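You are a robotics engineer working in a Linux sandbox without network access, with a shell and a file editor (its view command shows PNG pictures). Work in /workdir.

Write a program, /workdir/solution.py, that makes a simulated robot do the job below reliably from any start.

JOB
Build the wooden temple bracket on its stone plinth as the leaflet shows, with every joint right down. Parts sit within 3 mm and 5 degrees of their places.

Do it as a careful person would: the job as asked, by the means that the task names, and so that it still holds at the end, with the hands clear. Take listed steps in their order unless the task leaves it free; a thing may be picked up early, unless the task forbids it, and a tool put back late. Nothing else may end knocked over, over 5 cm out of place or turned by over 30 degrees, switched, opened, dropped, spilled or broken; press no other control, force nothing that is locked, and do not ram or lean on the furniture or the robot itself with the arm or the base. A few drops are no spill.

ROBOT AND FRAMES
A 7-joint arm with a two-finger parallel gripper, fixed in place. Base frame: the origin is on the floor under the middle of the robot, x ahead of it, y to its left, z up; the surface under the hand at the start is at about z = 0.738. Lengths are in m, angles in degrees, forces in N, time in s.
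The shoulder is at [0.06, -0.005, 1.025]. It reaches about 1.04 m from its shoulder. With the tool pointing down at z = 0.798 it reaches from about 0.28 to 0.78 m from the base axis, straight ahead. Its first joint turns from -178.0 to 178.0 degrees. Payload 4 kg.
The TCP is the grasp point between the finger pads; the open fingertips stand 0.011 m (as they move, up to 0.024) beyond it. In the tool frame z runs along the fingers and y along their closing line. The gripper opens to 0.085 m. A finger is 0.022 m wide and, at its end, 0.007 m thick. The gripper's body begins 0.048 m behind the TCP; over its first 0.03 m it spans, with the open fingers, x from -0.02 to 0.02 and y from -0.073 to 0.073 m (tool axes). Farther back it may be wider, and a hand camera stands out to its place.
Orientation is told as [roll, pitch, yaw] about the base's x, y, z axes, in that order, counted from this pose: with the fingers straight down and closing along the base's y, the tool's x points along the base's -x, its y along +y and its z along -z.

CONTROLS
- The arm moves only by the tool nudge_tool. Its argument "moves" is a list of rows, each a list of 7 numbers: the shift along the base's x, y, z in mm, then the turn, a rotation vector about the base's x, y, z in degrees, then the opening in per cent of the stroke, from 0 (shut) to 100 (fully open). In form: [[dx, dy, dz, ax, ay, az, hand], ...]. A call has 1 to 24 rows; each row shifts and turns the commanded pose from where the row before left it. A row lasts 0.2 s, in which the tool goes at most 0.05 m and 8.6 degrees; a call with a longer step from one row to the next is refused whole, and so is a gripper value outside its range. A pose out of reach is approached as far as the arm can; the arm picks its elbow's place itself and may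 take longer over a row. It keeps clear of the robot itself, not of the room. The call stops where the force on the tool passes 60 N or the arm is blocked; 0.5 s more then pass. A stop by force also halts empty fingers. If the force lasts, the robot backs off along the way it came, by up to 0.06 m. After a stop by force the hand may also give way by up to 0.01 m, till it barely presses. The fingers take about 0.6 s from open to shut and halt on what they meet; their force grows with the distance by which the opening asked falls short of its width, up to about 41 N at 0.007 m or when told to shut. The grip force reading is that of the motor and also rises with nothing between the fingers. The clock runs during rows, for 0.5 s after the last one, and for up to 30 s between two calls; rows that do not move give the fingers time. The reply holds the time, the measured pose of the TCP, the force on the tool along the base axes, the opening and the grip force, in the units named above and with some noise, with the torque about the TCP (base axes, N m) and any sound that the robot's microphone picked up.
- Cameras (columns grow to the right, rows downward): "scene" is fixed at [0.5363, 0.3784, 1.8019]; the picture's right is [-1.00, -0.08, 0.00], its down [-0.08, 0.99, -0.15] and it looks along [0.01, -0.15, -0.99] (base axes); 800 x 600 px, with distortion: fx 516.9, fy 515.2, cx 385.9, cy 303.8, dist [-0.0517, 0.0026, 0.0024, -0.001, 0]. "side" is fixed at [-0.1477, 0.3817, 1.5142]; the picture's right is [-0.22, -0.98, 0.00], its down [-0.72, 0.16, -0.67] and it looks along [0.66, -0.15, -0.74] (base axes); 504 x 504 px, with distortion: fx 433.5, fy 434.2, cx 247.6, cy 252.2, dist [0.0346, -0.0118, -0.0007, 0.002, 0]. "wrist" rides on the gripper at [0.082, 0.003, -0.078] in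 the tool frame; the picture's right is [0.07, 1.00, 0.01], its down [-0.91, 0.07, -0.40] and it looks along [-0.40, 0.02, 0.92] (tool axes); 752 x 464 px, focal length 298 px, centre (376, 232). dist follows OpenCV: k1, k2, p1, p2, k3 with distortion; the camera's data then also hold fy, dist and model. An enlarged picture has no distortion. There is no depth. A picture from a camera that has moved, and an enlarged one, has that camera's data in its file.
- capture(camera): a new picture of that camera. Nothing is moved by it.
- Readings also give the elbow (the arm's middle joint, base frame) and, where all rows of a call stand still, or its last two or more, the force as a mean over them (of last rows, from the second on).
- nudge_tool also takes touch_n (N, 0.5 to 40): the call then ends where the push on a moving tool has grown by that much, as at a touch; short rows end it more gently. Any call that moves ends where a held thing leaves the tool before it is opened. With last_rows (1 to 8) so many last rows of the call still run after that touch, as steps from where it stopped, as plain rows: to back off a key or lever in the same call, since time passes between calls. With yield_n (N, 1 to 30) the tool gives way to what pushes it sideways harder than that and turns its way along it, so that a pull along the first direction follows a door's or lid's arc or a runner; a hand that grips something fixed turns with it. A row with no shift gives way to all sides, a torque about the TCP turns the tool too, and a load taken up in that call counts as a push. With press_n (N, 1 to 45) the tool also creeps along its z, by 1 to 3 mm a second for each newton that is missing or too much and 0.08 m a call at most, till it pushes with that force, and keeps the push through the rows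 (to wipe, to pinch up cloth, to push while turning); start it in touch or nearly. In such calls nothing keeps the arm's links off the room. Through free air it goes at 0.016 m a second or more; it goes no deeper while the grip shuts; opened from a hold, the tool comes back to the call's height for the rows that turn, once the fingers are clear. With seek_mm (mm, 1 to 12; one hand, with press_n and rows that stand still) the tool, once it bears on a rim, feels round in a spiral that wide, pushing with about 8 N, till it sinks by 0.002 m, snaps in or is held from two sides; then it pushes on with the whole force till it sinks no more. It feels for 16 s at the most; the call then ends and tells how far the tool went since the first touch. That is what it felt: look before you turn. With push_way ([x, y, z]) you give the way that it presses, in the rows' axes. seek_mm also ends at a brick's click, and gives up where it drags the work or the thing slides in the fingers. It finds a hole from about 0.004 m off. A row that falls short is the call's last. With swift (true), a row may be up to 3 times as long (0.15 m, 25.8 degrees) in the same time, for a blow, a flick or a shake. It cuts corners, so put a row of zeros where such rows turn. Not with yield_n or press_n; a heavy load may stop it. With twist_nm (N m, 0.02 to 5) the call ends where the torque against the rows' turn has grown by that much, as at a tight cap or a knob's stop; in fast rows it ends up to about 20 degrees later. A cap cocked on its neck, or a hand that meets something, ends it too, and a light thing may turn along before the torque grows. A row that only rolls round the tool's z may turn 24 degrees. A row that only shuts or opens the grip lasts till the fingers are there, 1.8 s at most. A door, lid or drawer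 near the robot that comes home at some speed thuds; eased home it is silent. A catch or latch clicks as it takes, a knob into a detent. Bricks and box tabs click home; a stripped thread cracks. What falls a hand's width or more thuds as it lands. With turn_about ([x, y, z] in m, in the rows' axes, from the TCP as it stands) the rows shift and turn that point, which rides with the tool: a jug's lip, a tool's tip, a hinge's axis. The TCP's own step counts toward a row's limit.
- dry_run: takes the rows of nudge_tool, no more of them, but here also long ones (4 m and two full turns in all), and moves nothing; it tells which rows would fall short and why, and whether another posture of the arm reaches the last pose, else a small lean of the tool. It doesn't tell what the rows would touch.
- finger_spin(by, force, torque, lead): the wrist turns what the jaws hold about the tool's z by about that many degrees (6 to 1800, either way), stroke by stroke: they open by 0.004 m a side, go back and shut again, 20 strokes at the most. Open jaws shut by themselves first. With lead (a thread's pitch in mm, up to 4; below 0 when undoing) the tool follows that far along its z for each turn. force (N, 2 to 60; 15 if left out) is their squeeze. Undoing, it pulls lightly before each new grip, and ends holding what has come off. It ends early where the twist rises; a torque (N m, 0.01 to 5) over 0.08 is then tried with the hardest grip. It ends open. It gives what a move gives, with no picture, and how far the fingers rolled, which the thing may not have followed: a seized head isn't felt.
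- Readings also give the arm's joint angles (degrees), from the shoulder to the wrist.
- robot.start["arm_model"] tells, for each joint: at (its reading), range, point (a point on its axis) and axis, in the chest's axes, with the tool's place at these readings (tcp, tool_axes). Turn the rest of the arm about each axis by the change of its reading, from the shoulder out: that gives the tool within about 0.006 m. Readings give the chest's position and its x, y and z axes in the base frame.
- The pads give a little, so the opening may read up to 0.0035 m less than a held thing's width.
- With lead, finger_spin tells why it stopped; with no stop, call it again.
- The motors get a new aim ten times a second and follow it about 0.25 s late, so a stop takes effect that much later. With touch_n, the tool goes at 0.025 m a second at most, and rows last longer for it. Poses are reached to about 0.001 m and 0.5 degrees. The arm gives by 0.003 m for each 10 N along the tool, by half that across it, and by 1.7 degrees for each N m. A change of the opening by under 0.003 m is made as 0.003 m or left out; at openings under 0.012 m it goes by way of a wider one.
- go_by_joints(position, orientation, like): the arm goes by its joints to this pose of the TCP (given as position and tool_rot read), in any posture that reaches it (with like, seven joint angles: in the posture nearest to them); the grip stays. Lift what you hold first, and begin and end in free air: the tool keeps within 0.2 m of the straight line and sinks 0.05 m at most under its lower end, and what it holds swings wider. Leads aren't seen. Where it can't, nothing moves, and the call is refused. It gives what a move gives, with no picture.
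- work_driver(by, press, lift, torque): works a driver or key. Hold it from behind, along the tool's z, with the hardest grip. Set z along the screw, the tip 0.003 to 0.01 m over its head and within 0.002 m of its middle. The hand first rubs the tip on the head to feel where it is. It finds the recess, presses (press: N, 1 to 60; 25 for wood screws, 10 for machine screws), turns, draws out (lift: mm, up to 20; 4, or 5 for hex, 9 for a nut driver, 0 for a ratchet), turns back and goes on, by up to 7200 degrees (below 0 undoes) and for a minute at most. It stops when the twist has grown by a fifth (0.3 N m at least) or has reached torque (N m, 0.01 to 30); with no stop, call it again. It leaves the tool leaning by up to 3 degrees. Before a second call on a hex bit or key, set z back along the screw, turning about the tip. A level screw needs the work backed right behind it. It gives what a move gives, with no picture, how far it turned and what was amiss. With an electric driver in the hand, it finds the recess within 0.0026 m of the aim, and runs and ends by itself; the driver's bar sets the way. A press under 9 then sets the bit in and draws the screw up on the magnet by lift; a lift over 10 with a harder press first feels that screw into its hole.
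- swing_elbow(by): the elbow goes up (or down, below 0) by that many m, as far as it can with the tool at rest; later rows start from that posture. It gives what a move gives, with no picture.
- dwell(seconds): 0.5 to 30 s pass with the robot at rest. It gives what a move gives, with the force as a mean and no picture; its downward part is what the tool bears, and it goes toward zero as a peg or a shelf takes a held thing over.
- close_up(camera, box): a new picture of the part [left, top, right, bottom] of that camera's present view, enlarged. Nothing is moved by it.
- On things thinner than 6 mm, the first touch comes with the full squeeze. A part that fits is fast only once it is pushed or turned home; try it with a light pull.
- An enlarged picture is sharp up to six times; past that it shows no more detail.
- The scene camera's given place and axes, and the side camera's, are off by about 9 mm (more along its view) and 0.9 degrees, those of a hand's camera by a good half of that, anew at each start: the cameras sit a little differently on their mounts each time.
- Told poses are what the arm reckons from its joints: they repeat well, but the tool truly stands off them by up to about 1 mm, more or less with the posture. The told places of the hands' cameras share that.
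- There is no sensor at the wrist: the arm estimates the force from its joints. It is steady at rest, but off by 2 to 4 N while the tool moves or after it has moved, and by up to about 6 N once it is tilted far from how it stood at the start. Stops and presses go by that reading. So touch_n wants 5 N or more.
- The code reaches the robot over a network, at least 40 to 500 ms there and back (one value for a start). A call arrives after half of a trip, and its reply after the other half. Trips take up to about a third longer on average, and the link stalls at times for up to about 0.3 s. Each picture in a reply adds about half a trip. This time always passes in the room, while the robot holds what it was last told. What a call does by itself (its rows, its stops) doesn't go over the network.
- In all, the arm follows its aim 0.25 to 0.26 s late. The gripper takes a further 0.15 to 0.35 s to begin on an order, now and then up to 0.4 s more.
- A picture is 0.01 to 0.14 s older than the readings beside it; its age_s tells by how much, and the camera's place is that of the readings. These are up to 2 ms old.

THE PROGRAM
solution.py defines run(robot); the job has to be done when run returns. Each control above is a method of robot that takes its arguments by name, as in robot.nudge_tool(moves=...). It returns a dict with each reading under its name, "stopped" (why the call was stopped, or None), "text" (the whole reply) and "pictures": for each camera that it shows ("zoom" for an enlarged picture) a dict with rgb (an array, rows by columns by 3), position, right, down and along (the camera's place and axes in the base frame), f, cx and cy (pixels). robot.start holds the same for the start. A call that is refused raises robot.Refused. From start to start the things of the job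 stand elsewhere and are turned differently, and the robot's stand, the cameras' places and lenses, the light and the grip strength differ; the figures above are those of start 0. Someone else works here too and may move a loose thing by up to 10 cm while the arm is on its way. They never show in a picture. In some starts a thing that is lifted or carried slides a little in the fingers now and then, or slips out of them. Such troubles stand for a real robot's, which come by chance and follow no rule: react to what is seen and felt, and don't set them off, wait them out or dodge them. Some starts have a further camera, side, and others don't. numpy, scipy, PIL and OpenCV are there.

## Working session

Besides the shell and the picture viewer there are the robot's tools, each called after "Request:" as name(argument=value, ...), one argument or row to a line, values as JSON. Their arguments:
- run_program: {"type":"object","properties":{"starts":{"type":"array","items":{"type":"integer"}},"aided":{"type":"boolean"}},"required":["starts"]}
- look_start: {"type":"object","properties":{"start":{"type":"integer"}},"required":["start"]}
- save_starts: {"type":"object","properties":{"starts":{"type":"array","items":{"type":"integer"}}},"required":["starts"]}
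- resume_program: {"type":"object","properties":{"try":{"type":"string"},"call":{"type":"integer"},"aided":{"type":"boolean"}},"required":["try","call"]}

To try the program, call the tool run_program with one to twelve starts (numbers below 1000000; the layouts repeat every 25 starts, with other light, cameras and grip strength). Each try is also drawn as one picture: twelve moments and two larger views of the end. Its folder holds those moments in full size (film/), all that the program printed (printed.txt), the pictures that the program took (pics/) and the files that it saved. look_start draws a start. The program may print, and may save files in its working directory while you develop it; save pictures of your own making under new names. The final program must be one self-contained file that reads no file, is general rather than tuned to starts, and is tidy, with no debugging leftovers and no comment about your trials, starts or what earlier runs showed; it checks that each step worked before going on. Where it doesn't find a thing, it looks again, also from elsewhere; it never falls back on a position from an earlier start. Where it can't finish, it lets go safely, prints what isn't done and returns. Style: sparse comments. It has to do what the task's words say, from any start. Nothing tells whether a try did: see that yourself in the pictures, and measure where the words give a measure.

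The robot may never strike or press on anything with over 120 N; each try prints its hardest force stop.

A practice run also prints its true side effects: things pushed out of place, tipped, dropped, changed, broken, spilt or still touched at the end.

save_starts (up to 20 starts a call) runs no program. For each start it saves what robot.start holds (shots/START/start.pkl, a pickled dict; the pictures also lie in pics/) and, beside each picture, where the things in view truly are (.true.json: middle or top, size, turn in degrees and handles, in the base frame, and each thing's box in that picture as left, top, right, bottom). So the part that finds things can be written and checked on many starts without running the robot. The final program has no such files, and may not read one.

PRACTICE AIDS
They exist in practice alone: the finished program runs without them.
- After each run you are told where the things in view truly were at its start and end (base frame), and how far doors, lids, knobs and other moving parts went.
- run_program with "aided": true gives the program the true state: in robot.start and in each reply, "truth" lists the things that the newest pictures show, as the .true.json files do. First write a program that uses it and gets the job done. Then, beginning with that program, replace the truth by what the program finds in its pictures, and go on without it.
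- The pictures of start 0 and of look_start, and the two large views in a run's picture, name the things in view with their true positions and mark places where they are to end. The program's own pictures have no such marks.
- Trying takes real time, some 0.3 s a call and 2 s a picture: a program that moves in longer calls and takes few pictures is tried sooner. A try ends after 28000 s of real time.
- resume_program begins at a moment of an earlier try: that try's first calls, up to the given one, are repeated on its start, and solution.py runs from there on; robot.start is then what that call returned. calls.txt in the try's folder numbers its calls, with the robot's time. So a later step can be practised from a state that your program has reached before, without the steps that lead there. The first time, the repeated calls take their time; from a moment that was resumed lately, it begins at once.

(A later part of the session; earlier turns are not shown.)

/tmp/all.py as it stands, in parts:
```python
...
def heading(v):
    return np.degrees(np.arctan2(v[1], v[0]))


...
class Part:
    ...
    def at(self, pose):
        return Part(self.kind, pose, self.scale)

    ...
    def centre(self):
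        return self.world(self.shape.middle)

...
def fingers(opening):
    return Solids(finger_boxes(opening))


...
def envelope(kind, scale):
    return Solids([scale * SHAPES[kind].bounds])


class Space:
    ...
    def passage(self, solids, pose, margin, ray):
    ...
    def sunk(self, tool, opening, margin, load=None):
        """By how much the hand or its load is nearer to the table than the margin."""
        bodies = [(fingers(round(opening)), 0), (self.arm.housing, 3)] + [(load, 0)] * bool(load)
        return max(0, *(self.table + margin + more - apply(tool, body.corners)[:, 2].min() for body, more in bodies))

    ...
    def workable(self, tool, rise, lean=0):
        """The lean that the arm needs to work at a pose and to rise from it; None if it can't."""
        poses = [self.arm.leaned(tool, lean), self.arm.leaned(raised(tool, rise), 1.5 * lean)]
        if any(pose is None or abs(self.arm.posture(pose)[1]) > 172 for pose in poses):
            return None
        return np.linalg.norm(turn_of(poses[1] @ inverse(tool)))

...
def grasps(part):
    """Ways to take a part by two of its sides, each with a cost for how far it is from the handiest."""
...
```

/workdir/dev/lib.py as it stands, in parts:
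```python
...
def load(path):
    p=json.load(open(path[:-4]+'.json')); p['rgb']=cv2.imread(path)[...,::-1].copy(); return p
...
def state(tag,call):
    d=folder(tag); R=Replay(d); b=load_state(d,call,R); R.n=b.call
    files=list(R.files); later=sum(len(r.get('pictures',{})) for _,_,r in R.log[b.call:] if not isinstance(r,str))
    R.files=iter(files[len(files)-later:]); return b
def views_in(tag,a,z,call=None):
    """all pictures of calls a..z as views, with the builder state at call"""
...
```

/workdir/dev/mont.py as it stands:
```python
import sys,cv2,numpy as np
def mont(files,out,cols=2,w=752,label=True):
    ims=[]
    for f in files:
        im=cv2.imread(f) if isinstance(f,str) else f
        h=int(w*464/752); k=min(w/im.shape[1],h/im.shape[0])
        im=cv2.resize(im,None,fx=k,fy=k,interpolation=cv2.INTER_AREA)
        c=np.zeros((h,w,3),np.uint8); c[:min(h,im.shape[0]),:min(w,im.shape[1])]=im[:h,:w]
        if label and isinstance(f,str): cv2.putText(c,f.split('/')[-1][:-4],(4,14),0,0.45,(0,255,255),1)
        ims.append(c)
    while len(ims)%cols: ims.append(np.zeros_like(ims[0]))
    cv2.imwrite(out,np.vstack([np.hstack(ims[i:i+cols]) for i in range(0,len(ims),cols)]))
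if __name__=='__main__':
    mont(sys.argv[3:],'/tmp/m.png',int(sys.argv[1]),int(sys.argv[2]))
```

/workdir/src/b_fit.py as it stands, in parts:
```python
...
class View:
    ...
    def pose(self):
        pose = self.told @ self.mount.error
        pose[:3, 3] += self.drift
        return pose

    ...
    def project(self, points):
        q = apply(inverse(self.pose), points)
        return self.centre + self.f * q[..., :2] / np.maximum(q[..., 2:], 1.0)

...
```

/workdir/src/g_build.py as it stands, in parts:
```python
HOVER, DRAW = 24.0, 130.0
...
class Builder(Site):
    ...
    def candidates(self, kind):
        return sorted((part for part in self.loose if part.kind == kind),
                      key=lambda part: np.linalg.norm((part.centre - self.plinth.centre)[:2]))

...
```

```bash
cd /workdir; cat dev/lib.py dev/f.sh dev/ev.sh dev/resume.sh dev/ed.py
```

```text
import glob,json,sys,os,pickle,time
sys.path.insert(0,'/workdir/dev')
from mont import mont
exec(compile(''.join(open(f).read() for f in sorted(glob.glob('/workdir/src/[a-y]_*.py'))),'/tmp/all.py','exec'))
open('/tmp/all.py','w').write(''.join(open(f).read() for f in sorted(glob.glob('/workdir/src/[a-y]_*.py'))))
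np.set_printoptions(precision=2,suppress=True,linewidth=200)
def load(path):
    p=json.load(open(path[:-4]+'.json')); p['rgb']=cv2.imread(path)[...,::-1].copy(); return p
def draw(view,parts,k=1,others=()):
    im=cv2.resize(view.rgb[...,::-1],None,fx=k,fy=k,interpolation=cv2.INTER_CUBIC)
    for t in trace_all([view],parts,others,2):
        g,tr=t.match(t.part.world(t.points),0.3)
        for p,q in zip(t.origin,tr):
            cv2.circle(im,tuple(int(x) for x in ((p+0.5)*k-0.5)*16),12,(255,255,0) if q>0.25 else (255,0,255),-1,cv2.LINE_AA,4)
    return im
NAMES={'stone plinth':'plinth','round column':'column'}
def truth(i):
    th={}
    for f in glob.glob(f'/workdir/shots/{i}/pics/*.true.json'):
        for t in json.load(open(f))['things']: th[(t['name'],tuple(t['centre']))]=t
    th=list(th.values()); s=[t for t in th if t['name']=='long green arm'][0]['size'][0]/.194
    return [Part(NAMES.get(t['name'],t['name']),frame([1000*t['centre'][0],1000*t['centre'][1],1000*t['foot_top_z'][0]])@turn(t['yaw']*Z),s) for t in th]
class FakeRobot:
    def __init__(s,start): s.start=start
def survey_data(i):
    d=sorted(glob.glob(f'/workdir/runs/00[78]_start{i}'))[-1]
    st,log=pickle.load(open(d+'/log.pkl','rb'))
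    arm=Arm(FakeRobot(st)); files=[f for f in sorted(glob.glob(d+'/pics/*.png')) if '/000_' not in f]
    assert len(files)==len(log)
    V={}
    for f,l in zip(files,log):
        arm.pose,arm.opening,arm.elbow=l['pose'],l['opening'],l['elbow']
        v=arm.view('scene' if l['tag'] in('scene','tile') else 'wrist',load(f)); v.name=f.split('/')[-1][:3]
        V.setdefault(l['tag'],[]).append(v)
    return arm,V
SETS=[0,1,4,6,7,9,12,13,16,22]
class End(Exception): pass
class Replay:
    class Refused(Exception): pass
    def __init__(s,d,last=None):
        s.d=d if d.startswith('/') else '/workdir/runs/'+d
        s.start,s.log=pickle.load(open(s.d+'/log.pkl','rb'))[:2]; s.n=0; s.last=last or len(s.log)
        s.files=iter([f for f in sorted(glob.glob(s.d+'/pics/*.png'),key=lambda f:int(f.split('/')[-1].split('_')[0])) if '/000_' not in f])
    def __getattr__(s,name):
        def call(**kw):
            if s.n>=s.last: raise End()
            nm,k,r=s.log[s.n]; s.n+=1
            if nm!=name: raise End(f'diverged at {s.n}: {nm} vs {name}')
            if isinstance(r,str): raise s.Refused(r)
            r=dict(r); r['pictures']={c:dict(p,rgb=cv2.imread(next(s.files))[...,::-1].copy()) for c,p in r.get('pictures',{}).items()}
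            return r
        return call
exec(open('/workdir/dev/x_state.py').read())
def folder(tag):
    r,_,s=str(tag).partition(':'); return sorted(glob.glob(f'/workdir/runs/{int(r):03d}_start{s or "*"}'))[0]
def state(tag,call):
    d=folder(tag); R=Replay(d); b=load_state(d,call,R); R.n=b.call
    files=list(R.files); later=sum(len(r.get('pictures',{})) for _,_,r in R.log[b.call:] if not isinstance(r,str))
    R.files=iter(files[len(files)-later:]); return b
def views_in(tag,a,z,call=None):
    """all pictures of calls a..z as views, with the builder state at call"""
    d=folder(tag); R=Replay(d); b=load_state(d,call or a,R); arm=b.arm
    files=list(R.files); V={}
    total=sum(len(r.get('pictures',{})) for _,_,r in R.log if not isinstance(r,str)); k=len(files)-total
    for n,(nm,kw,r) in enumerate(R.log,1):
        if isinstance(r,str): continue
        if 'position' in r and 'tool_rot' in r and 'elbow' in r and n<=z: arm.read(r)
        for c,p in r.get('pictures',{}).items():
            if a<=n<=z: V[n]=arm.view(kw['camera'],dict(p,rgb=cv2.imread(files[k])[...,::-1].copy())); V[n].cam=kw['camera']
            k+=1
    return b,V
#!/bin/bash
awk -v a=$3 -v b=$4 '$1>=a && $1<=b {$2="";$3="";print}' /workdir/runs/$1_start$2/debug.txt | grep -Ev "${5:- held |elbow|row 1$}" | cut -c1-${6:-150}; echo
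#!/bin/bash
# ev.sh RUN: events of all its starts
cd /workdir/runs; for d in $1*; do echo "#### $d"; grep -E 'heard|short by|TROUBLE|FOUND|staging|drag|gone|INSPECT|via' $d/debug.txt | head -${2:-14} | python3 -c "
import sys,re
last=None
for l in sys.stdin:
    w=l.split(); l=' '.join([w[0]]+w[3:])
    if 'INSPECT' in l: l=w[0]+' INSPECT max %.2f'%max(map(float,re.findall(r'[\d.]+',l.split('INSPECT')[1])))
    if 'recognise' in l: l=l[:48]
    print(re.sub(r'(\d\d+)\.\d*',r'\1',l)[:130])"; done
#!/bin/bash
# resume.sh FOLDER CALL [STOP] [extra files]
cd /workdir; echo "RESUME=('/workdir/runs/$1',$2); STOP=${3:-99}" > /tmp/resume.py; shift; shift; shift; dev/build.sh /tmp/resume.py "$@"
import glob
def rep(a,b,n=1):
    hits=[f for f in sorted(glob.glob('/workdir/src/*.py')) if a in open(f).read()]
    assert len(hits)==1,(hits,a)
    s=open(hits[0]).read(); assert s.count(a)==n,(s.count(a),a)
    open(hits[0],'w').write(s.replace(a,b))
def redef(name,new):
    """replace a def (any indent) by name"""
    import re
    hits=[]
    for f in sorted(glob.glob('/workdir/src/*.py')):
        L=open(f).read().split('\n')
        for i,l in enumerate(L):
            if re.match(r'\s*(def|class) '+name+r'[(:]',l): hits.append((f,L,i))
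    assert len(hits)==1,(name,len(hits))
    f,L,i=hits[0]; ind=len(L[i])-len(L[i].lstrip()); j=i+1
    while j<len(L) and (not L[j].strip() or len(L[j])-len(L[j].lstrip())>ind): j+=1
    while not L[j-1].strip(): j-=1
    if not new:
        while j<len(L)-1 and not L[j].strip(): j+=1
    open(f,'w').write('\n'.join(L[:i]+(new.strip('\n').split('\n') if new else [])+L[j:]))
```

```bash
cd /workdir; sed -n 88,195p src/f_site.py
```

```text
        if arm.strained:
            self.unwind(self.overhead(arm.aim))
        widest = arm.opening if opening is None else max(arm.opening, opening)
        try:
            poses = space.route(arm.aim, goal, widest, self.held)
        except Trouble:
            DEBUG and DEBUG('via')
            stops = [arm.aim, self.overhead(arm.aim), self.overhead(goal), goal]
            poses = [pose for a, b in zip(stops, stops[1:]) for pose in space.route(a, b, widest, self.held)]
        opens = opening is not None and opening > arm.opening + 1
        if opens and not arm.follow([poses.pop(0)]) or not arm.follow(poses, opening, rest=2):
            raise Trouble("the hand was stopped on its way")
        if arm.sags():
            arm.raise_elbow()

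    def lookout(self, azimuth):
        """A pose high over the table's near side from which the hand's camera looks across it."""
        azimuth += self.bearing
        out = apply(turn(azimuth * Z), X)
        place = np.r_[self.arm.shoulder[:2], self.table + 300] + 450 * out
        return about(place, turn(30 * np.cross(out, Z))) @ pointing(place, azimuth - 90, 12)

    def unwind(self, goal):
        """Brings the arm from any posture to a high pose; it goes by its joints only when well clear of all."""
        arm = self.arm
        for _ in range(5):
            if arm.strained:
                arm.follow([arm.aim @ turn(np.sign(arm.joints[6]) * 10 * Z)])
                arm.raise_elbow()
            above = self.overhead(arm.aim)[:3, 3]
            if arm.pose[2, 3] > above[2] - (10 if self.held else 75):
                return arm.jump(goal)
            high = arm.leaned(frame(above) @ turn_between(arm.aim[:3, 2], -Z) @ frame(axes=arm.aim[:3, :3]), 45)
            arm.follow(self.space().route(arm.aim, high, arm.opening, self.held))
        raise Trouble("the arm is at the end of a joint")

    def vantage(self, target, side, distance, slant):
        """A free pose from which the hand's camera sees the target from that side, or None."""
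        eye = target + distance * apply(turn(side * Z) @ turn(slant * Y), Z)
        space = self.space()
        for twist, off in itertools.product((0, 25, -25, 180, 90, -90), (20, 33, 8)):
            tool = turn((side + 180) * Z) @ DOWN @ turn(-slant * Y) @ turn(twist * Z) @ turn(off * Y)
            tool = frame(eye - apply(tool, self.arm.camera[:3, 3])) @ tool
            if space.workable(tool, 0) is not None and not space.blocked(tool, STROKE, 18):
                return tool
        return None

    def view_from(self, target, side, distance, slant):
        tool = self.vantage(target, side, distance, slant)
        if tool is None:
            return []
        self.travel(tool, STROKE)
        return [self.arm.picture("wrist")]

    def survey(self):
        arm, sweep = self.arm, []
        self.seats[0].part, self.loose = None, []
        self.unwind(self.lookout(-50))
        for azimuth in range(-50, 51, 10):
            arm.follow([self.lookout(azimuth)], STROKE, rest=2)
            sweep.append(arm.picture("wrist"))
        self.seats[0].part = find_plinth(sweep, self.table_points)
        if not self.plinth:
            raise Trouble("the plinth is not to be seen")
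        self.clutter = find_clutter(sweep, self.table)
        views = sweep + self.circle_plinth()
        self.calibrate_on_plinth(views)
        self.clutter = find_clutter(sweep, self.table)
        self.aim_fixed_cameras()
        self.look_round()
        self.calibrate_on_parts(views)
        self.find_front(views)
        self.clear_clutter(self.parts)
        area = Delaunay([part.centre[:2] for part in self.parts])
        for part in [part for part in self.loose if part.quality < 0.5]:
            self.lose(part)
        self.palette, self.area = Palette(views, self.parts, self.table_points), area
        self.find_missing()

    def clear_clutter(self, parts):
        for part in parts:
            self.clutter = self.clutter[(np.abs(part.local(self.clutter)) > part.shape.high + (14, 14, 45)).any(1)]
        self.clutter = crowded(self.clutter)

    def circle_plinth(self):
        centre, views = self.plinth.centre, []
        back = heading(self.arm.shoulder - centre)
        for side, distance, slant in ((-25, 290, 15), (-45, 220, 35), (-100, 230, 30), (-150, 300, 0),
                                      (-190, 220, 15), (-250, 230, 30), (-290, 300, 20), (-325, 220, 35)):
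            views += self.view_from(centre, back + side, distance, slant)
        return views

    def sight_plinth(self, view, reach):
        found = plinths_in(view, grey_of(view, self.table_points), self.plinth.pose[:3, 3], reach)
        return max(found, key=lambda part: part.quality, default=None)

    def calibrate_on_plinth(self, views):
        plinth, used = self.plinth, []
        for view in views:
            if seen := self.sight_plinth(view, 45):
                view.drift = plinth.centre - view.eye - (seen.centre - view.eye) * plinth.scale / seen.scale
                used.append(view)
        freedoms = [loose(plinth, 15, 3, 15), ScaleFreedom([plinth], 0.05),
                    MountFreedom(self.arm.mounts["wrist"], [5, 5, 7, 0.6, 0.6, 0.6])]
        fit(used, [plinth], freedoms + [DriftFreedom([view], 0.3) for view in used], rounds=(2.5, 1.5, 0.8, 0.4))
        DEBUG and DEBUG('plinth', len(used), plinth.quality, np.abs([view.drift for view in used]).max())
        if len(used) < 6 or views[-1] not in used or np.abs([view.drift for view in used]).max() > 3:
            raise Trouble("the views of the plinth don't agree")
```

```bash
cd /workdir; grep -E "===|TROUBLE" runs/030_start25/debug.txt | head -5 | cut -c1-170; grep -E "===|TROUBLE" runs/030_start38/debug.txt | head -4 | cut -c1-170;  grep -E "===|TROUBLE|FOUND" runs/030_start39/debug.txt | tail -32 | cut -c1-150
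```

```text
 53   66  132 === make room green beam
 53   66  159 === staging green beam [491.77 378.63 747.29] 0.00 ([385.7  281.22 747.29] 0.00 4.50 12.62 15.00 [0. 0. 1.])
 66  120  203 === make room green beam
 66  120  208 === staging green beam [385.7  281.22 747.29] 0.00 ([385.7  281.22 747.29] 0.00 7 12.62 15.00 [0. 0. 1.])
 81  157  242 === make room green beam
103  271  290 === make room blue beam
103  271  293 === staging blue beam [511.65 424.05 745.71] 0.00 ([351.24 371.44 745.71] 0.00 7 10.50 15.00 [0. 0. 1.])
115  302  321 === make room blue beam
115  302  324 === staging blue beam [351.24 371.44 745.71] 0.00 ([351.24 371.44 745.71] 0.00 7 10.50 15.00 [0. 0. 1.])
368  658  671 === drag grooved block [814.67 321.68 751.88] (40.00 [-27.46 -21.71   0.  ])
388  709  702 FOUND grooved block [814.45 321.82 752.11] 0.85 63.51 8.78
388  709  705 === staging grooved block [814.45 321.82 752.11] 63.51 None
388  709  705 === drag grooved block [814.45 321.82 752.11] (40.00 [-27.45 -21.71   0.  ])
408  760  738 FOUND grooved block [814.09 322.29 751.71] 0.88 63.63 8.90
408  760  740 === staging grooved block [814.09 322.29 751.71] 63.63 None
408  760  740 === drag grooved block [814.09 322.29 751.71] (40.00 [-27.43 -21.73   0.  ])
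429  812  771 FOUND grooved block [813.62 322.8  751.17] 0.93 63.16 9.49
429  812  773 === staging grooved block [813.62 322.8  751.17] 63.16 None
429  812  774 === drag grooved block [813.62 322.8  751.17] (40.00 [-27.42 -21.76   0.  ])
449  862  805 FOUND grooved block [813.31 322.83 751.14] 0.83 63.22 9.53
449  862  807 === staging grooved block [813.31 322.83 751.14] 63.22 None
449  862  807 === drag grooved block [813.31 322.83 751.14] (40.00 [-27.41 -21.76   0.  ])
469  911  839 FOUND grooved block [827.46 337.37 746.37] 0.83 0.26 0.46
469  911  841 === staging grooved block [827.46 337.37 746.74] 0.00 None
469  911  843 === drag grooved block [827.46 337.37 746.74] (40.00 [-12.56 -32.67   0.  ])
488  960  873 FOUND grooved block [825.59 330.63 746.52] 0.87 0.64 0.43
488  960  875 === staging grooved block [825.59 330.63 746.74] 0.00 None
488  960  877 === drag grooved block [825.59 330.63 746.74] (40.00 [-27.35 -21.83   0.  ])
506 1011  928 FOUND grooved block [821.94 328.77 747.31] 0.76 1.09 0.89
506 1011  930 === staging grooved block [821.94 328.77 746.74] 0.00 None
506 1011  931 === drag grooved block [821.94 328.77 746.74] (40.00 [-20.78 -28.16   0.  ])
527 1086  970 FOUND grooved block [822.07 330.65 746.7 ] 0.92 0.28 0.15
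527 1086  972 === staging grooved block [822.07 330.65 746.74] 0.00 None
527 1086  973 === drag grooved block [822.07 330.65 746.74] (40.00 [-27.32 -21.88   0.  ])
548 1143 1006 FOUND grooved block [820.57 329.69 747.16] 0.79 0.07 0.44
548 1143 1008 === staging grooved block [820.57 329.69 746.74] 0.00 None
548 1143 1009 === drag grooved block [820.57 329.69 746.74] (40.00 [-20.73 -28.2    0.  ])
569 1199 1041 FOUND grooved block [816.64 327.72 746.45] 0.88 0.24 0.38
569 1199 1043 === staging grooved block [816.64 327.72 746.74] 0.00 None
569 1199 1044 === drag grooved block [816.64 327.72 746.74] (40.00 [-27.33 -21.86   0.  ])
589 1251 1073 FOUND grooved block [802.32 316.45 752.29] 0.85 63.71 8.85
```

```bash
cd /workdir; ls runs/030_start39 | head -30; ls runs/030_start39/film; grep -E "===|TROUBLE|FOUND" runs/030_start39/debug.txt | head -30 | cut -c1-150; ls runs/030_start39/*.pkl | head -40 | xargs -n1 basename | tr '\n' ' '
```

```text
calls.txt
debug.txt
film
film.png
log.pkl
pics
printed.txt
solution.py
v059_locate.jpg
v065_tower.jpg
v071_tower.jpg
v074_tower.jpg
v077_locate.jpg
v083_tower.jpg
v088_tower.jpg
v091_tower.jpg
v093_locate.jpg
v099_tower.jpg
v104_tower.jpg
v107_tower.jpg
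v110_locate.jpg
v116_tower.jpg
v122_tower.jpg
v125_tower.jpg
v128_locate.jpg
v136_tower.jpg
v141_tower.jpg
v144_tower.jpg
v147_locate.jpg
v154_tower.jpg
00_0s.png
01_45s.png
02_87s.png
03_132s.png
04_192s.png
05_270s.png
06_421s.png
07_609s.png
08_801s.png
09_941s.png
10_1100s.png
11_1261s.png
 56   68  112 === make room grooved block
 56   68  114 === staging grooved block [831.7  332.61 746.74] 0.00 None
 56   68  115 === plan column [806.51 270.08 768.89] (7 25.31 30.00 [-20.11  -0.    51.31])
 74  112  142 === plan large cross block [663.46 121.45 752.02] (7 23.20 15.00 [-4.42  0.   30.4 ])
 91  140  169 === plan short blue arm [277.12 333.14 752.02] (7 10.54 0.00 [28.47  0.   39.09])
107  165  190 === plan short green arm [135.33 418.79 752.02] (7 10.54 15.00 [21.44  0.   48.3 ])
125  194  216 === plan small cross block [796.55  16.69 746.74] (7 16.87 15.00 [-3.33  0.   29.89])
144  224  246 === plan grooved block [616.61 245.72 746.74] (7 15.82 15.00 [-3.6 -0.  30.9])
162  252  272 === plan grooved block [655.8  351.04 746.74] (7 15.82 15.00 [-3.6  0.  30.9])
182  281  305 === plan grooved block [560.72 125.66 746.74] (7 15.82 15.00 [-3.6  0.  30.9])
199  307  335 === plan grooved block [720.99 195.22 746.74] (7 15.82 15.00 [-3.6  0.  30.9])
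217  334  364 === plan long blue arm [282.35 527.7  752.02] (4.50 13.71 0.00 [44.29  0.   35.92])
235  369  397 === plan long green arm [442.85 214.84 752.02] (4.50 13.71 0.00 [-28.47   0.    35.92])
257  401  433 === plan grooved block [565.54  19.13 746.74] (7 15.82 15.00 [-3.6 -0.  30.9])
275  431  465 === staging grooved block [831.7  332.61 746.74] 0.00 None
275  431  465 === plan grooved block [748.79  48.88 746.74] (7 15.82 15.00 [-3.6 -0.  30.9])
293  461  495 === staging grooved block [831.7  332.61 746.74] 0.00 None
293  461  495 === plan grooved block [694.22 -67.88 746.74] (7 15.82 15.00 [-3.6  0.  30.9])
313  497  534 === staging grooved block [831.7  332.61 746.74] 0.00 None
313  497  536 === drag grooved block [831.7  332.61 746.74] (40.00 [-27.37 -21.81   0.  ])
333  550  596 FOUND grooved block [826.8  330.55 747.08] 0.74 0.41 0.49
333  550  598 === staging grooved block [826.8  330.55 746.74] 0.00 None
333  550  599 === drag grooved block [826.8  330.55 746.74] (40.00 [-20.79 -28.16   0.  ])
350  613  636 FOUND grooved block [826.52 330.99 746.48] 0.86 0.43 0.44
350  613  637 === staging grooved block [826.52 330.99 746.74] 0.00 None
350  613  638 === drag grooved block [826.52 330.99 746.74] (40.00 [-27.36 -21.83   0.  ])
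368  658  668 FOUND grooved block [814.67 321.68 751.88] 0.86 63.62 8.77
368  658  671 === staging grooved block [814.67 321.68 751.88] 63.62 None
368  658  671 === drag grooved block [814.67 321.68 751.88] (40.00 [-27.46 -21.71   0.  ])
388  709  702 FOUND grooved block [814.45 321.82 752.11] 0.85 63.51 8.78
log.pkl 
```

```bash
cd /workdir; cat dev/x_state.py; cat src/c_arm.py; python dev/mont.py 2 700 runs/030_start39/film/00_0s.png runs/030_start39/film/07_609s.png
```

```text
import pickle, time, traceback, io
class _P(pickle.Pickler):
    def persistent_id(self, o):
        if isinstance(o, Shape): return ('shape', [k for k, v in SHAPES.items() if v is o][0])
        if isinstance(o, type) and globals().get(o.__name__) is o and o.__module__ == Part.__module__: return ('class', o.__name__)
        if isinstance(o, View): return ('none', 0)
        if isinstance(o, Arm): return ('none', 0)
class _U(pickle.Unpickler):
    def persistent_load(self, p):
        return SHAPES[p[1]] if p[0] == 'shape' else globals()[p[1]] if p[0] == 'class' else None
def dump_state(b):
    f = io.BytesIO(); a = b.arm
    _P(f).dump((b.__dict__, {k: v for k, v in a.__dict__.items() if k not in ('robot', 'first', 'mounts')}, {k: m.error for k, m in a.mounts.items()}))
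    return f.getvalue()
def load_state(folder, call, robot=None):
    start, log, states = pickle.load(open(folder + '/log.pkl', 'rb'))
    class Fake: pass
    fake = Fake(); fake.start = start
    b = Builder(Arm(fake)); b.arm.robot = robot
    call = max(k for k in states if k <= call)
    d, a, m = _U(io.BytesIO(states[call])).load()
    d.pop('arm'); b.__dict__.update(d); b.arm.__dict__.update(a)
    for k in m: b.arm.mounts[k].error = m[k]
    b.call = call
    for s, t in zip(b.seats, leaflet()): s.central = t.central
    return b


DOWN = np.diag([-1.0, 1, -1, 1])
STROKE = 85.0


def pointing(position, yaw, pitch=0.0):
    """A tool pose; a positive pitch brings the camera to the upper side."""
    return frame(position) @ turn(yaw * Z) @ DOWN @ turn(pitch * Y)


def limb(a, b, radius):
    way = unit(b - a)
    side = unit(np.cross(way, way[[1, 2, 0]] * (1, -2, 3)))
    ring = [radius * apply(turn(angle * way), side) for angle in range(0, 360, 45)]
    return np.vstack([a + ring, b + ring])


class Arm:
    def __init__(self, robot):
        self.robot = robot
        start = robot.start
        model = start["arm_model"]
        joints = 1000 * (np.vstack([model["point"], model["tcp"]])[1::2] + start["chest position"])
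        self.shoulder = joints[0]
        self.upper, self.fore, self.hand = np.linalg.norm(np.diff(joints, axis=0), axis=1)
        self.reach = self.upper + self.fore - 13
        self.mounts = {name: Mount() for name in start["pictures"]}
        self.read(start)
        self.aim, self.asked, self.strained = self.pose, self.opening, False
        self.first = {name: self.view(name, picture) for name, picture in start["pictures"].items()}
        self.camera = inverse(self.pose) @ self.first["wrist"].told
        lens = self.camera[:3, 3] + box((-21, 20), (-24, 24), (-42, 0))
        self.housing = Solids([limb(-102 * Z, -240 * Z, 42), limb(-235 * Z, -(self.hand + 45) * Z, 58),
                               box((-56, 20), (-19, 19), (-124, -83)), box((0, 80), (-46, 46), (-170, -138)),
                               np.vstack([lens, box([30], (-15, 15), (-132, -112))])])
        self.forearm = Solids([limb(0 * Z, self.fore * Z, 70)])

    def read(self, reply):
        axes = Rotation.from_euler("xyz", reply["tool_rot"], degrees=True).as_matrix()
        self.pose = frame(1000 * np.array(reply["position"]), axes) @ DOWN
        self.opening = 1000 * reply["opening"]
        self.elbow = 1000 * np.array(reply["elbow"])
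        self.joints = np.array(reply["joint angles"])
        self.force = np.array(reply["ft_force"])

    def wrist(self, tool):
        return apply(tool, -self.hand * Z)

    def posture(self, tool):
        """The elbow's place and the last joint's angle with the elbow up, or None out of reach."""
        line = self.wrist(tool) - self.shoulder
        length = np.linalg.norm(line)
        if not 270 < length < self.reach or np.hypot(*line[:2]) < 215 or np.hypot(*tool[:2, 3]) < 330:
            return None
        along = (self.upper ** 2 - self.fore ** 2 + length ** 2) / (2 * length)
        up = unit(Z - line * line[2] / length ** 2)
        elbow = line * along / length + up * np.sqrt(self.upper ** 2 - along ** 2)
        forearm = unit(line - elbow)
        hinge = np.cross(forearm, tool[:3, 2])
        if not -0.38 < forearm @ tool[:3, 2] < 0.98 or hinge @ np.cross(Z, line) < 0:
            return None
        return self.shoulder + elbow, heading([-hinge @ tool[:3, 1], hinge @ tool[:3, 0]])

    def leaned(self, tool, most, pivot=None):
        """The pose itself where it is in reach, else tipped by as little as will do."""
        pivot = tool[:3, 3] if pivot is None else pivot
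        axis = unit(np.cross(tool[:3, 2], pivot - self.shoulder) * (1, 1, 0))
        for angle in sorted(span(most, 0.5 if most < 20 else 1.5), key=abs):
            pose = about(pivot, turn(angle * axis)) @ tool
            if self.posture(pose):
                return pose
        return None

    def follow(self, poses, opening=None, pace=40.0, rest=0, **options):
        """Goes through the poses; tells whether the tool came to the last one unhindered."""
        if opening is not None:
            self.asked = opening
        hand = float(np.clip(100 * self.asked / STROKE, 0, 100))
        rows = []
        for a, b in zip([self.aim] + poses, poses):
            step = np.r_[b[:3, 3] - a[:3, 3], turn_of(b @ inverse(a))]
            n = 1 + int(max(np.linalg.norm(step[:3]) / pace, np.linalg.norm(step[3:]) / 8.5))
            rows += [(step / n).tolist() + [hand]] * n
            self.aim = b
        rows += [[0.0] * 6 + [hand]] * rest
        for k in range(0, len(rows), 24):
            reply = self.robot.nudge_tool(moves=rows[k:k + 24], **options)
            self.read(reply)
            short = "out of reach" in reply["text"]
            self.strained |= short
            if reply["stopped"] or short:
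                DEBUG and DEBUG('stopped', reply['stopped'], self.force)
                self.aim = self.pose
                return False
        # The commanded pose creeps on long ways, so the reckoning leans on the reading.
        self.aim = toward(self.aim, self.pose, min(1.0, 0.3 + np.abs(rows)[:, :6].sum() / 150), 0.3)
        return True

    def home_in(self, tool, tolerance, pace=8.0):
        """Goes to a pose near by, and corrects what is left till the reading is within the tolerance."""
        for _ in range(4):
            if not self.follow([tool], pace=pace, rest=1):
                raise Trouble("the hand was stopped on its way")
            if np.linalg.norm((self.pose - tool)[:3, 3] * (1, 1, 0.5)) < tolerance:
                return

    def grip(self, opening):
        return self.follow([], opening, rest=2)

    def sags(self):
        """Whether the hand's turns have swung the elbow far aside."""
        posture = self.posture(self.pose)
        return bool(posture) and posture[0][2] - self.elbow[2] > 90

    def raise_elbow(self):
        with contextlib.suppress(self.robot.Refused):
            DEBUG and DEBUG('!! elbow', self.joints, self.pose[:3, 3])
            self.read(self.robot.swing_elbow(by=0.3))
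            DEBUG and DEBUG('!! elbow', self.joints, self.pose[:3, 3])

    def jump(self, tool):
        """Goes by the joints to a pose in free air, with the elbow up."""
        like = [heading(self.wrist(tool) - self.shoulder), 30, 0, 80, 0, 65, self.posture(tool)[1]]
        angles = Rotation.from_matrix((tool @ DOWN)[:3, :3]).as_euler("xyz", degrees=True)
        self.read(self.robot.go_by_joints(position=(tool[:3, 3] / 1000).tolist(), orientation=angles.tolist(),
                                          like=[float(angle) for angle in like]))
        self.aim, self.strained = tool, False

    def view(self, camera, picture):
        solids = [apply(self.pose, b) for b in finger_boxes(self.opening)]
        if camera != "wrist":
            wrist = self.wrist(self.pose)
            solids += [limb(self.shoulder, self.elbow, 60), limb(self.elbow, wrist, 60),
                       limb(apply(self.pose, -70 * Z), apply(self.pose, -(self.hand + 50) * Z), 58),
                       apply(self.pose, box((0, 105), (-35, 35), (-190, -60)))]
        return View(picture, self.mounts[camera], Solids(solids))

    def picture(self, camera, window=None):
        if window is None:
            picture = self.robot.capture(camera=camera)["pictures"][camera]
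        else:
            picture = self.robot.close_up(camera=camera, box=[int(edge) for edge in window])["pictures"]["zoom"]
        if camera == "wrist":
            self.camera = toward(self.camera, inverse(self.pose) @ told_pose(picture), 0.12, 0.12)
            self.pose = told_pose(picture) @ inverse(self.camera)
        return self.view(camera, picture)

    def preview(self, camera, tool):
        """What a camera would have in sight with the tool at that pose."""
        view = copy.copy(self.first[camera])
        view.screen, view.drift = None, np.zeros(3)
        if camera == "wrist":
            view.told = tool @ self.camera
        return view

    def look(self, points, camera="wrist", border=8.0):
        """A picture, enlarged as far as it still holds the points."""
        view = self.preview(camera, self.pose)
        pixels = view.project(np.vstack([points + step for step in box(*[(-border, border)] * 3)]))
        low, high = np.clip([pixels.min(0), pixels.max(0)], 0, view.size)
        half = view.size * max(((high - low) / view.size).max(), 1 / 6) / 2
        middle = np.clip((low + high) / 2, half, view.size - half)
        return self.picture(camera, np.r_[middle - half, middle + half])
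```

View /tmp/m.png

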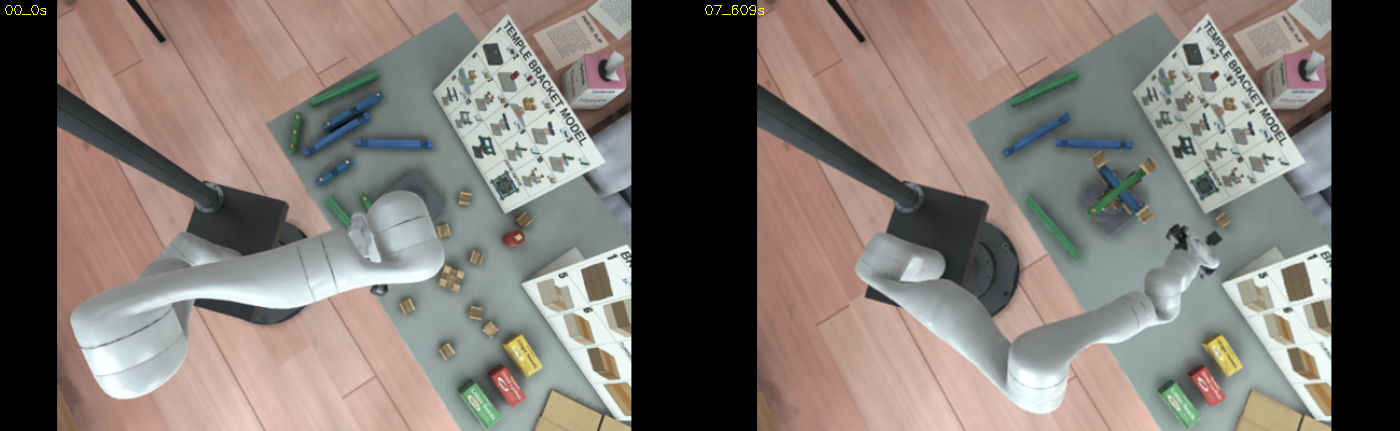

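```bash
cd /workdir/dev; cat > t1.py <<'E'
from lib import *
b=state('30:39',313)
part=b.candidates('grooved block')[0]; print(part.centre, heading(part.pose[:,0]), heading(part.centre-b.arm.shoulder), b.table)
space=b.space(part)
d=np.linalg.norm((b.clutter-part.centre)[:,:2],axis=1); print(b.clutter[np.argsort(d)[:25]]-part.centre)
for g in grasps(part):
    if space.workable(g.tool,g.depth+HOVER) is None or space.sunk(g.tool,g.width+4,0.5): continue
    t=g.tool; load=part.at(g.hold); r=[]
    for ray in (500*Z,-130*t[:3,2]):
        r+=[space.passage(fingers(round(g.width+4)),t,0.5,ray),space.passage(b.arm.housing,t,3.5,ray),space.passage(envelope(load.kind,load.scale),t@load.pose,-5,ray)]
    print(t[:3,2],t[:3,0],round(g.depth),np.array(r))
import matplotlib; matplotlib.use('Agg'); import matplotlib.pyplot as plt
c=b.clutter[d<250]; plt.figure(figsize=(7,6)); plt.scatter(c[:,0],c[:,1],c=c[:,2]-b.table,s=12,cmap='jet'); plt.colorbar(); B=part.bounds; plt.plot(B[:,0],B[:,1],'k+'); plt.axis('equal'); plt.savefig('/tmp/m.png',dpi=80)
E
python t1.py; sed -n '/^def find_clutter/,/^def [g-z]/p' ../src/d_find.py | head -60; ls ../runs | grep -E "start(14|39)$"
```

```text
[831.7  332.61 746.74] 54.72517541069195 23.554574760427187 736.1995207509458
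[[-26.52  18.39  23.68]
 [-31.98  21.77  35.57]
 [-36.15  14.89  19.16]
 [-43.29   8.74   8.82]
 [-42.64  11.92  16.47]
 [-43.83  13.29  11.38]
 [-44.55  12.37  26.65]
 [-43.14  17.92  30.49]
 [-47.53  10.53  11.82]
 [-58.43   6.26   9.52]
 [-56.92  16.33   2.81]
 [-61.45   9.43   1.32]
 [-62.14   9.25   2.32]
 [-63.39   7.95   4.86]
 [-64.03   5.95   5.49]
 [-65.8    6.74   7.08]
 [-65.91   9.34   4.82]
 [-33.86  68.83  97.66]
 [-28.8   71.14  94.07]
 [-35.4   68.44  98.03]
 [-50.93  58.12  57.61]
 [-51.02  58.45  57.84]
 [-28.14  72.47 112.64]
 [-52.64  57.39  59.03]
 [-59.97  50.2   23.77]]
[ 0.29  0.41 -0.87] [-0.5  -0.71 -0.5 ] 16 [ 0.08 -0.    0.    0.28 -0.    0.  ]
[ 0.29  0.41 -0.87] [-0.5  -0.71 -0.5 ] 12 [ 0.07 -0.    0.    0.25 -0.    0.  ]
[ 0.36  0.5  -0.79] [-0.46 -0.64 -0.62] 16 [ 0.08 -0.    0.    0.25 -0.    0.  ]
[ 0.36  0.5  -0.79] [-0.46 -0.64 -0.62] 12 [ 0.08 -0.    0.    0.23 -0.    0.  ]
[ 0.29  0.41 -0.87] [-0.5  -0.71 -0.5 ] 16 [ 0.09 -0.    0.    0.31 -0.    0.  ]
[ 0.29  0.41 -0.87] [-0.5  -0.71 -0.5 ] 12 [ 0.08 -0.    0.    0.28 -0.    0.  ]
[ 0.36  0.5  -0.79] [-0.46 -0.64 -0.62] 16 [ 0.1  -0.    0.    0.29 -0.    0.  ]
[ 0.36  0.5  -0.79] [-0.46 -0.64 -0.62] 12 [ 0.09 -0.    0.    0.26 -0.    0.  ]
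[ 0.29  0.41 -0.87] [-0.5  -0.71 -0.5 ] 16 [ 0.07 -0.    0.    0.22 -0.    0.  ]
[ 0.29  0.41 -0.87] [-0.5  -0.71 -0.5 ] 12 [ 0.07 -0.    0.    0.19 -0.    0.  ]
[ 0.36  0.5  -0.79] [-0.46 -0.64 -0.62] 16 [ 0.07 -0.    0.    0.2  -0.    0.  ]
[ 0.36  0.5  -0.79] [-0.46 -0.64 -0.62] 12 [ 0.06 -0.    0.    0.17 -0.    0.  ]
[ 0.29  0.41 -0.87] [0.5  0.71 0.5 ] 16 [ 0.08 -0.    0.    0.28 -0.    0.  ]
[ 0.29  0.41 -0.87] [0.5  0.71 0.5 ] 12 [ 0.07 -0.    0.    0.25 -0.    0.  ]
[ 0.41  0.58 -0.71] [0.41 0.58 0.71] 16 [ 0.09 -0.    0.    0.22 -0.    0.  ]
[ 0.41  0.58 -0.71] [0.41 0.58 0.71] 12 [ 0.08 -0.    0.    0.21 -0.    0.  ]
[ 0.46  0.65 -0.6 ] [0.35 0.49 0.8 ] 16 [ 0.09 -0.    0.    0.21 -0.    0.  ]
[ 0.46  0.65 -0.6 ] [0.35 0.49 0.8 ] 12 [ 0.08 -0.    0.    0.19 -0.    0.  ]
[ 0.29  0.41 -0.87] [0.5  0.71 0.5 ] 16 [ 0.07 -0.    0.    0.22 -0.    0.  ]
[ 0.29  0.41 -0.87] [0.5  0.71 0.5 ] 12 [ 0.07 -0.    0.    0.19 -0.    0.  ]
[ 0.41  0.58 -0.71] [0.41 0.58 0.71] 16 [ 0.07 -0.    0.    0.18 -0.    0.  ]
[ 0.41  0.58 -0.71] [0.41 0.58 0.71] 12 [ 0.06 -0.    0.    0.15 -0.    0.  ]
[ 0.46  0.65 -0.6 ] [0.35 0.49 0.8 ] 16 [ 0.07 -0.    0.    0.16 -0.    0.  ]
[ 0.46  0.65 -0.6 ] [0.35 0.49 0.8 ] 12 [ 0.06 -0.    0.    0.14 -0.    0.  ]
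[ 0.29  0.41 -0.87] [0.5  0.71 0.5 ] 16 [ 0.09 -0.    0.    0.31 -0.    0.  ]
[ 0.29  0.41 -0.87] [0.5  0.71 0.5 ] 12 [ 0.08 -0.    0.    0.28 -0.    0.  ]
[ 0.41  0.58 -0.71] [0.41 0.58 0.71] 16 [ 0.09 -0.    0.    0.27 -0.    0.  ]
[ 0.41  0.58 -0.71] [0.41 0.58 0.71] 12 [ 0.08 -0.    0.    0.25 -0.    0.  ]
[ 0.46  0.65 -0.6 ] [0.35 0.49 0.8 ] 16 [ 0.09 -0.    0.    0.25 -0.    0.  ]
[ 0.46  0.65 -0.6 ] [0.35 0.49 0.8 ] 12 [ 0.08 -0.    0.    0.24 -0.    0.  ]
def find_clutter(views, table):
    """Points on whatever stands on the table, from a row of views."""
    pairs = list(zip(views, views[1:])) + list(zip(views[1:], views))
    points = np.vstack([stereo_points(a, b, table) for a, b in pairs])
    return crowded(points[(np.abs(points[:, 2] - table - 166) < 154) & (np.hypot(*points.T[:2]) < 1150)])


def crowded(points):
    return points[cKDTree(points).query_ball_point(points, 25, return_length=True) >= 6]
022_start14
030_start39Traceback (most recent call last):
  File "/workdir/dev/t1.py", line 12, in <module>
    import matplotlib; matplotlib.use('Agg'); import matplotlib.pyplot as plt
    ^^^^^^^^^^^^^^^^^
ModuleNotFoundError: No module named 'matplotlib'
```

```bash
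cd /workdir/dev; sed -n '/^def stereo_points/,/^def find_clutter/p' ../src/d_find.py; cat > t1.py <<'E'
from lib import *
b,V=views_in('30:39',1,56,313)
part=b.candidates('grooved block')[0]
d=np.linalg.norm((b.clutter-part.centre)[:,:2],axis=1); c=b.clutter[d<130]
ims=[]
for n,v in V.items():
    p=v.project(part.centre[None])[0]
    if (p>20).all() and (p<v.size-20).all():
        r=int(130*v.f/np.linalg.norm(v.eye-part.centre)) if hasattr(v,'f') else 70
        im=cv2.getRectSubPix(v.rgb[...,::-1].copy(),(2*r,2*r),tuple(map(float,p))); k=300/(2*r); im=cv2.resize(im,(300,300),interpolation=cv2.INTER_CUBIC)
        for q,w in zip(v.project(c),c): cv2.circle(im,tuple(int(x) for x in (q-p+r)*k),2,(0,0,255) if np.linalg.norm((w-part.centre)[:2])<70 else (255,0,0),-1)
        cv2.putText(im,str(n),(3,15),0,0.5,(0,255,255)); ims.append(im)
print(len(ims)); ims=ims[:10]+ims[-2:]
while len(ims)%4: ims.append(0*ims[0])
cv2.imwrite('/tmp/m.png',np.vstack([np.hstack(ims[i:i+4]) for i in range(0,len(ims),4)]))
E
python t1.py
```

```text
def stereo_points(first, second, table):
    """Places in space of the marks that two views both show."""
    pictures = [cv2.cvtColor(v.rgb, cv2.COLOR_RGB2GRAY) for v in (first, second)]
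    marks = cv2.goodFeaturesToTrack(pictures[0], 2500, 0.004, 4, blockSize=5).reshape(-1, 2)
    marks = marks[first.shows(first.eye + 300 * first.rays(marks))]
    quad = (first.centre + 60 * np.array([(-1, -1), (1, -1), (1, 1), (-1, 1)])).astype(np.float32)
    points, likeness = np.zeros((len(marks), 3)), np.zeros(len(marks))
    window = (marks[:, None] + box(span(5, 1), span(5, 1), [0])[:, :2]).astype(np.float32)

    def patches(picture, shift):
        values = cv2.remap(picture, window + shift[:, None], None, cv2.INTER_LINEAR).astype(float)
        return unit(values - values.mean(1, keepdims=True))

    for height in (30, 110, 170, 220):
        plane = cv2.getPerspectiveTransform(quad, second.project(first.ground(quad, table + height)).astype(np.float32))
        warped = cv2.warpPerspective(pictures[1], plane, tuple(first.size), flags=cv2.WARP_INVERSE_MAP | 1)
        moved = cv2.calcOpticalFlowPyrLK(pictures[0], warped, marks, None, winSize=(13, 13), maxLevel=2)[0]
        a, b = first.rays(marks), second.rays(cv2.perspectiveTransform(moved[None], plane)[0])
        base, normal = second.eye - first.eye, np.cross(a, b)
        depth = (np.cross(base, b) * normal).sum(1) / ((normal ** 2).sum(1) + 1e-12)
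        meet = np.abs(unit(normal) @ base) < 0.6 * depth / first.f
        score = (patches(pictures[0], 0 * marks) * patches(warped, moved - marks)).sum(1) * meet
        better = score > likeness
        points[better], likeness[better] = (first.eye + depth[:, None] * a)[better], score[better]
    return points[likeness > 0.85]


def find_clutter(views, table):
12
```

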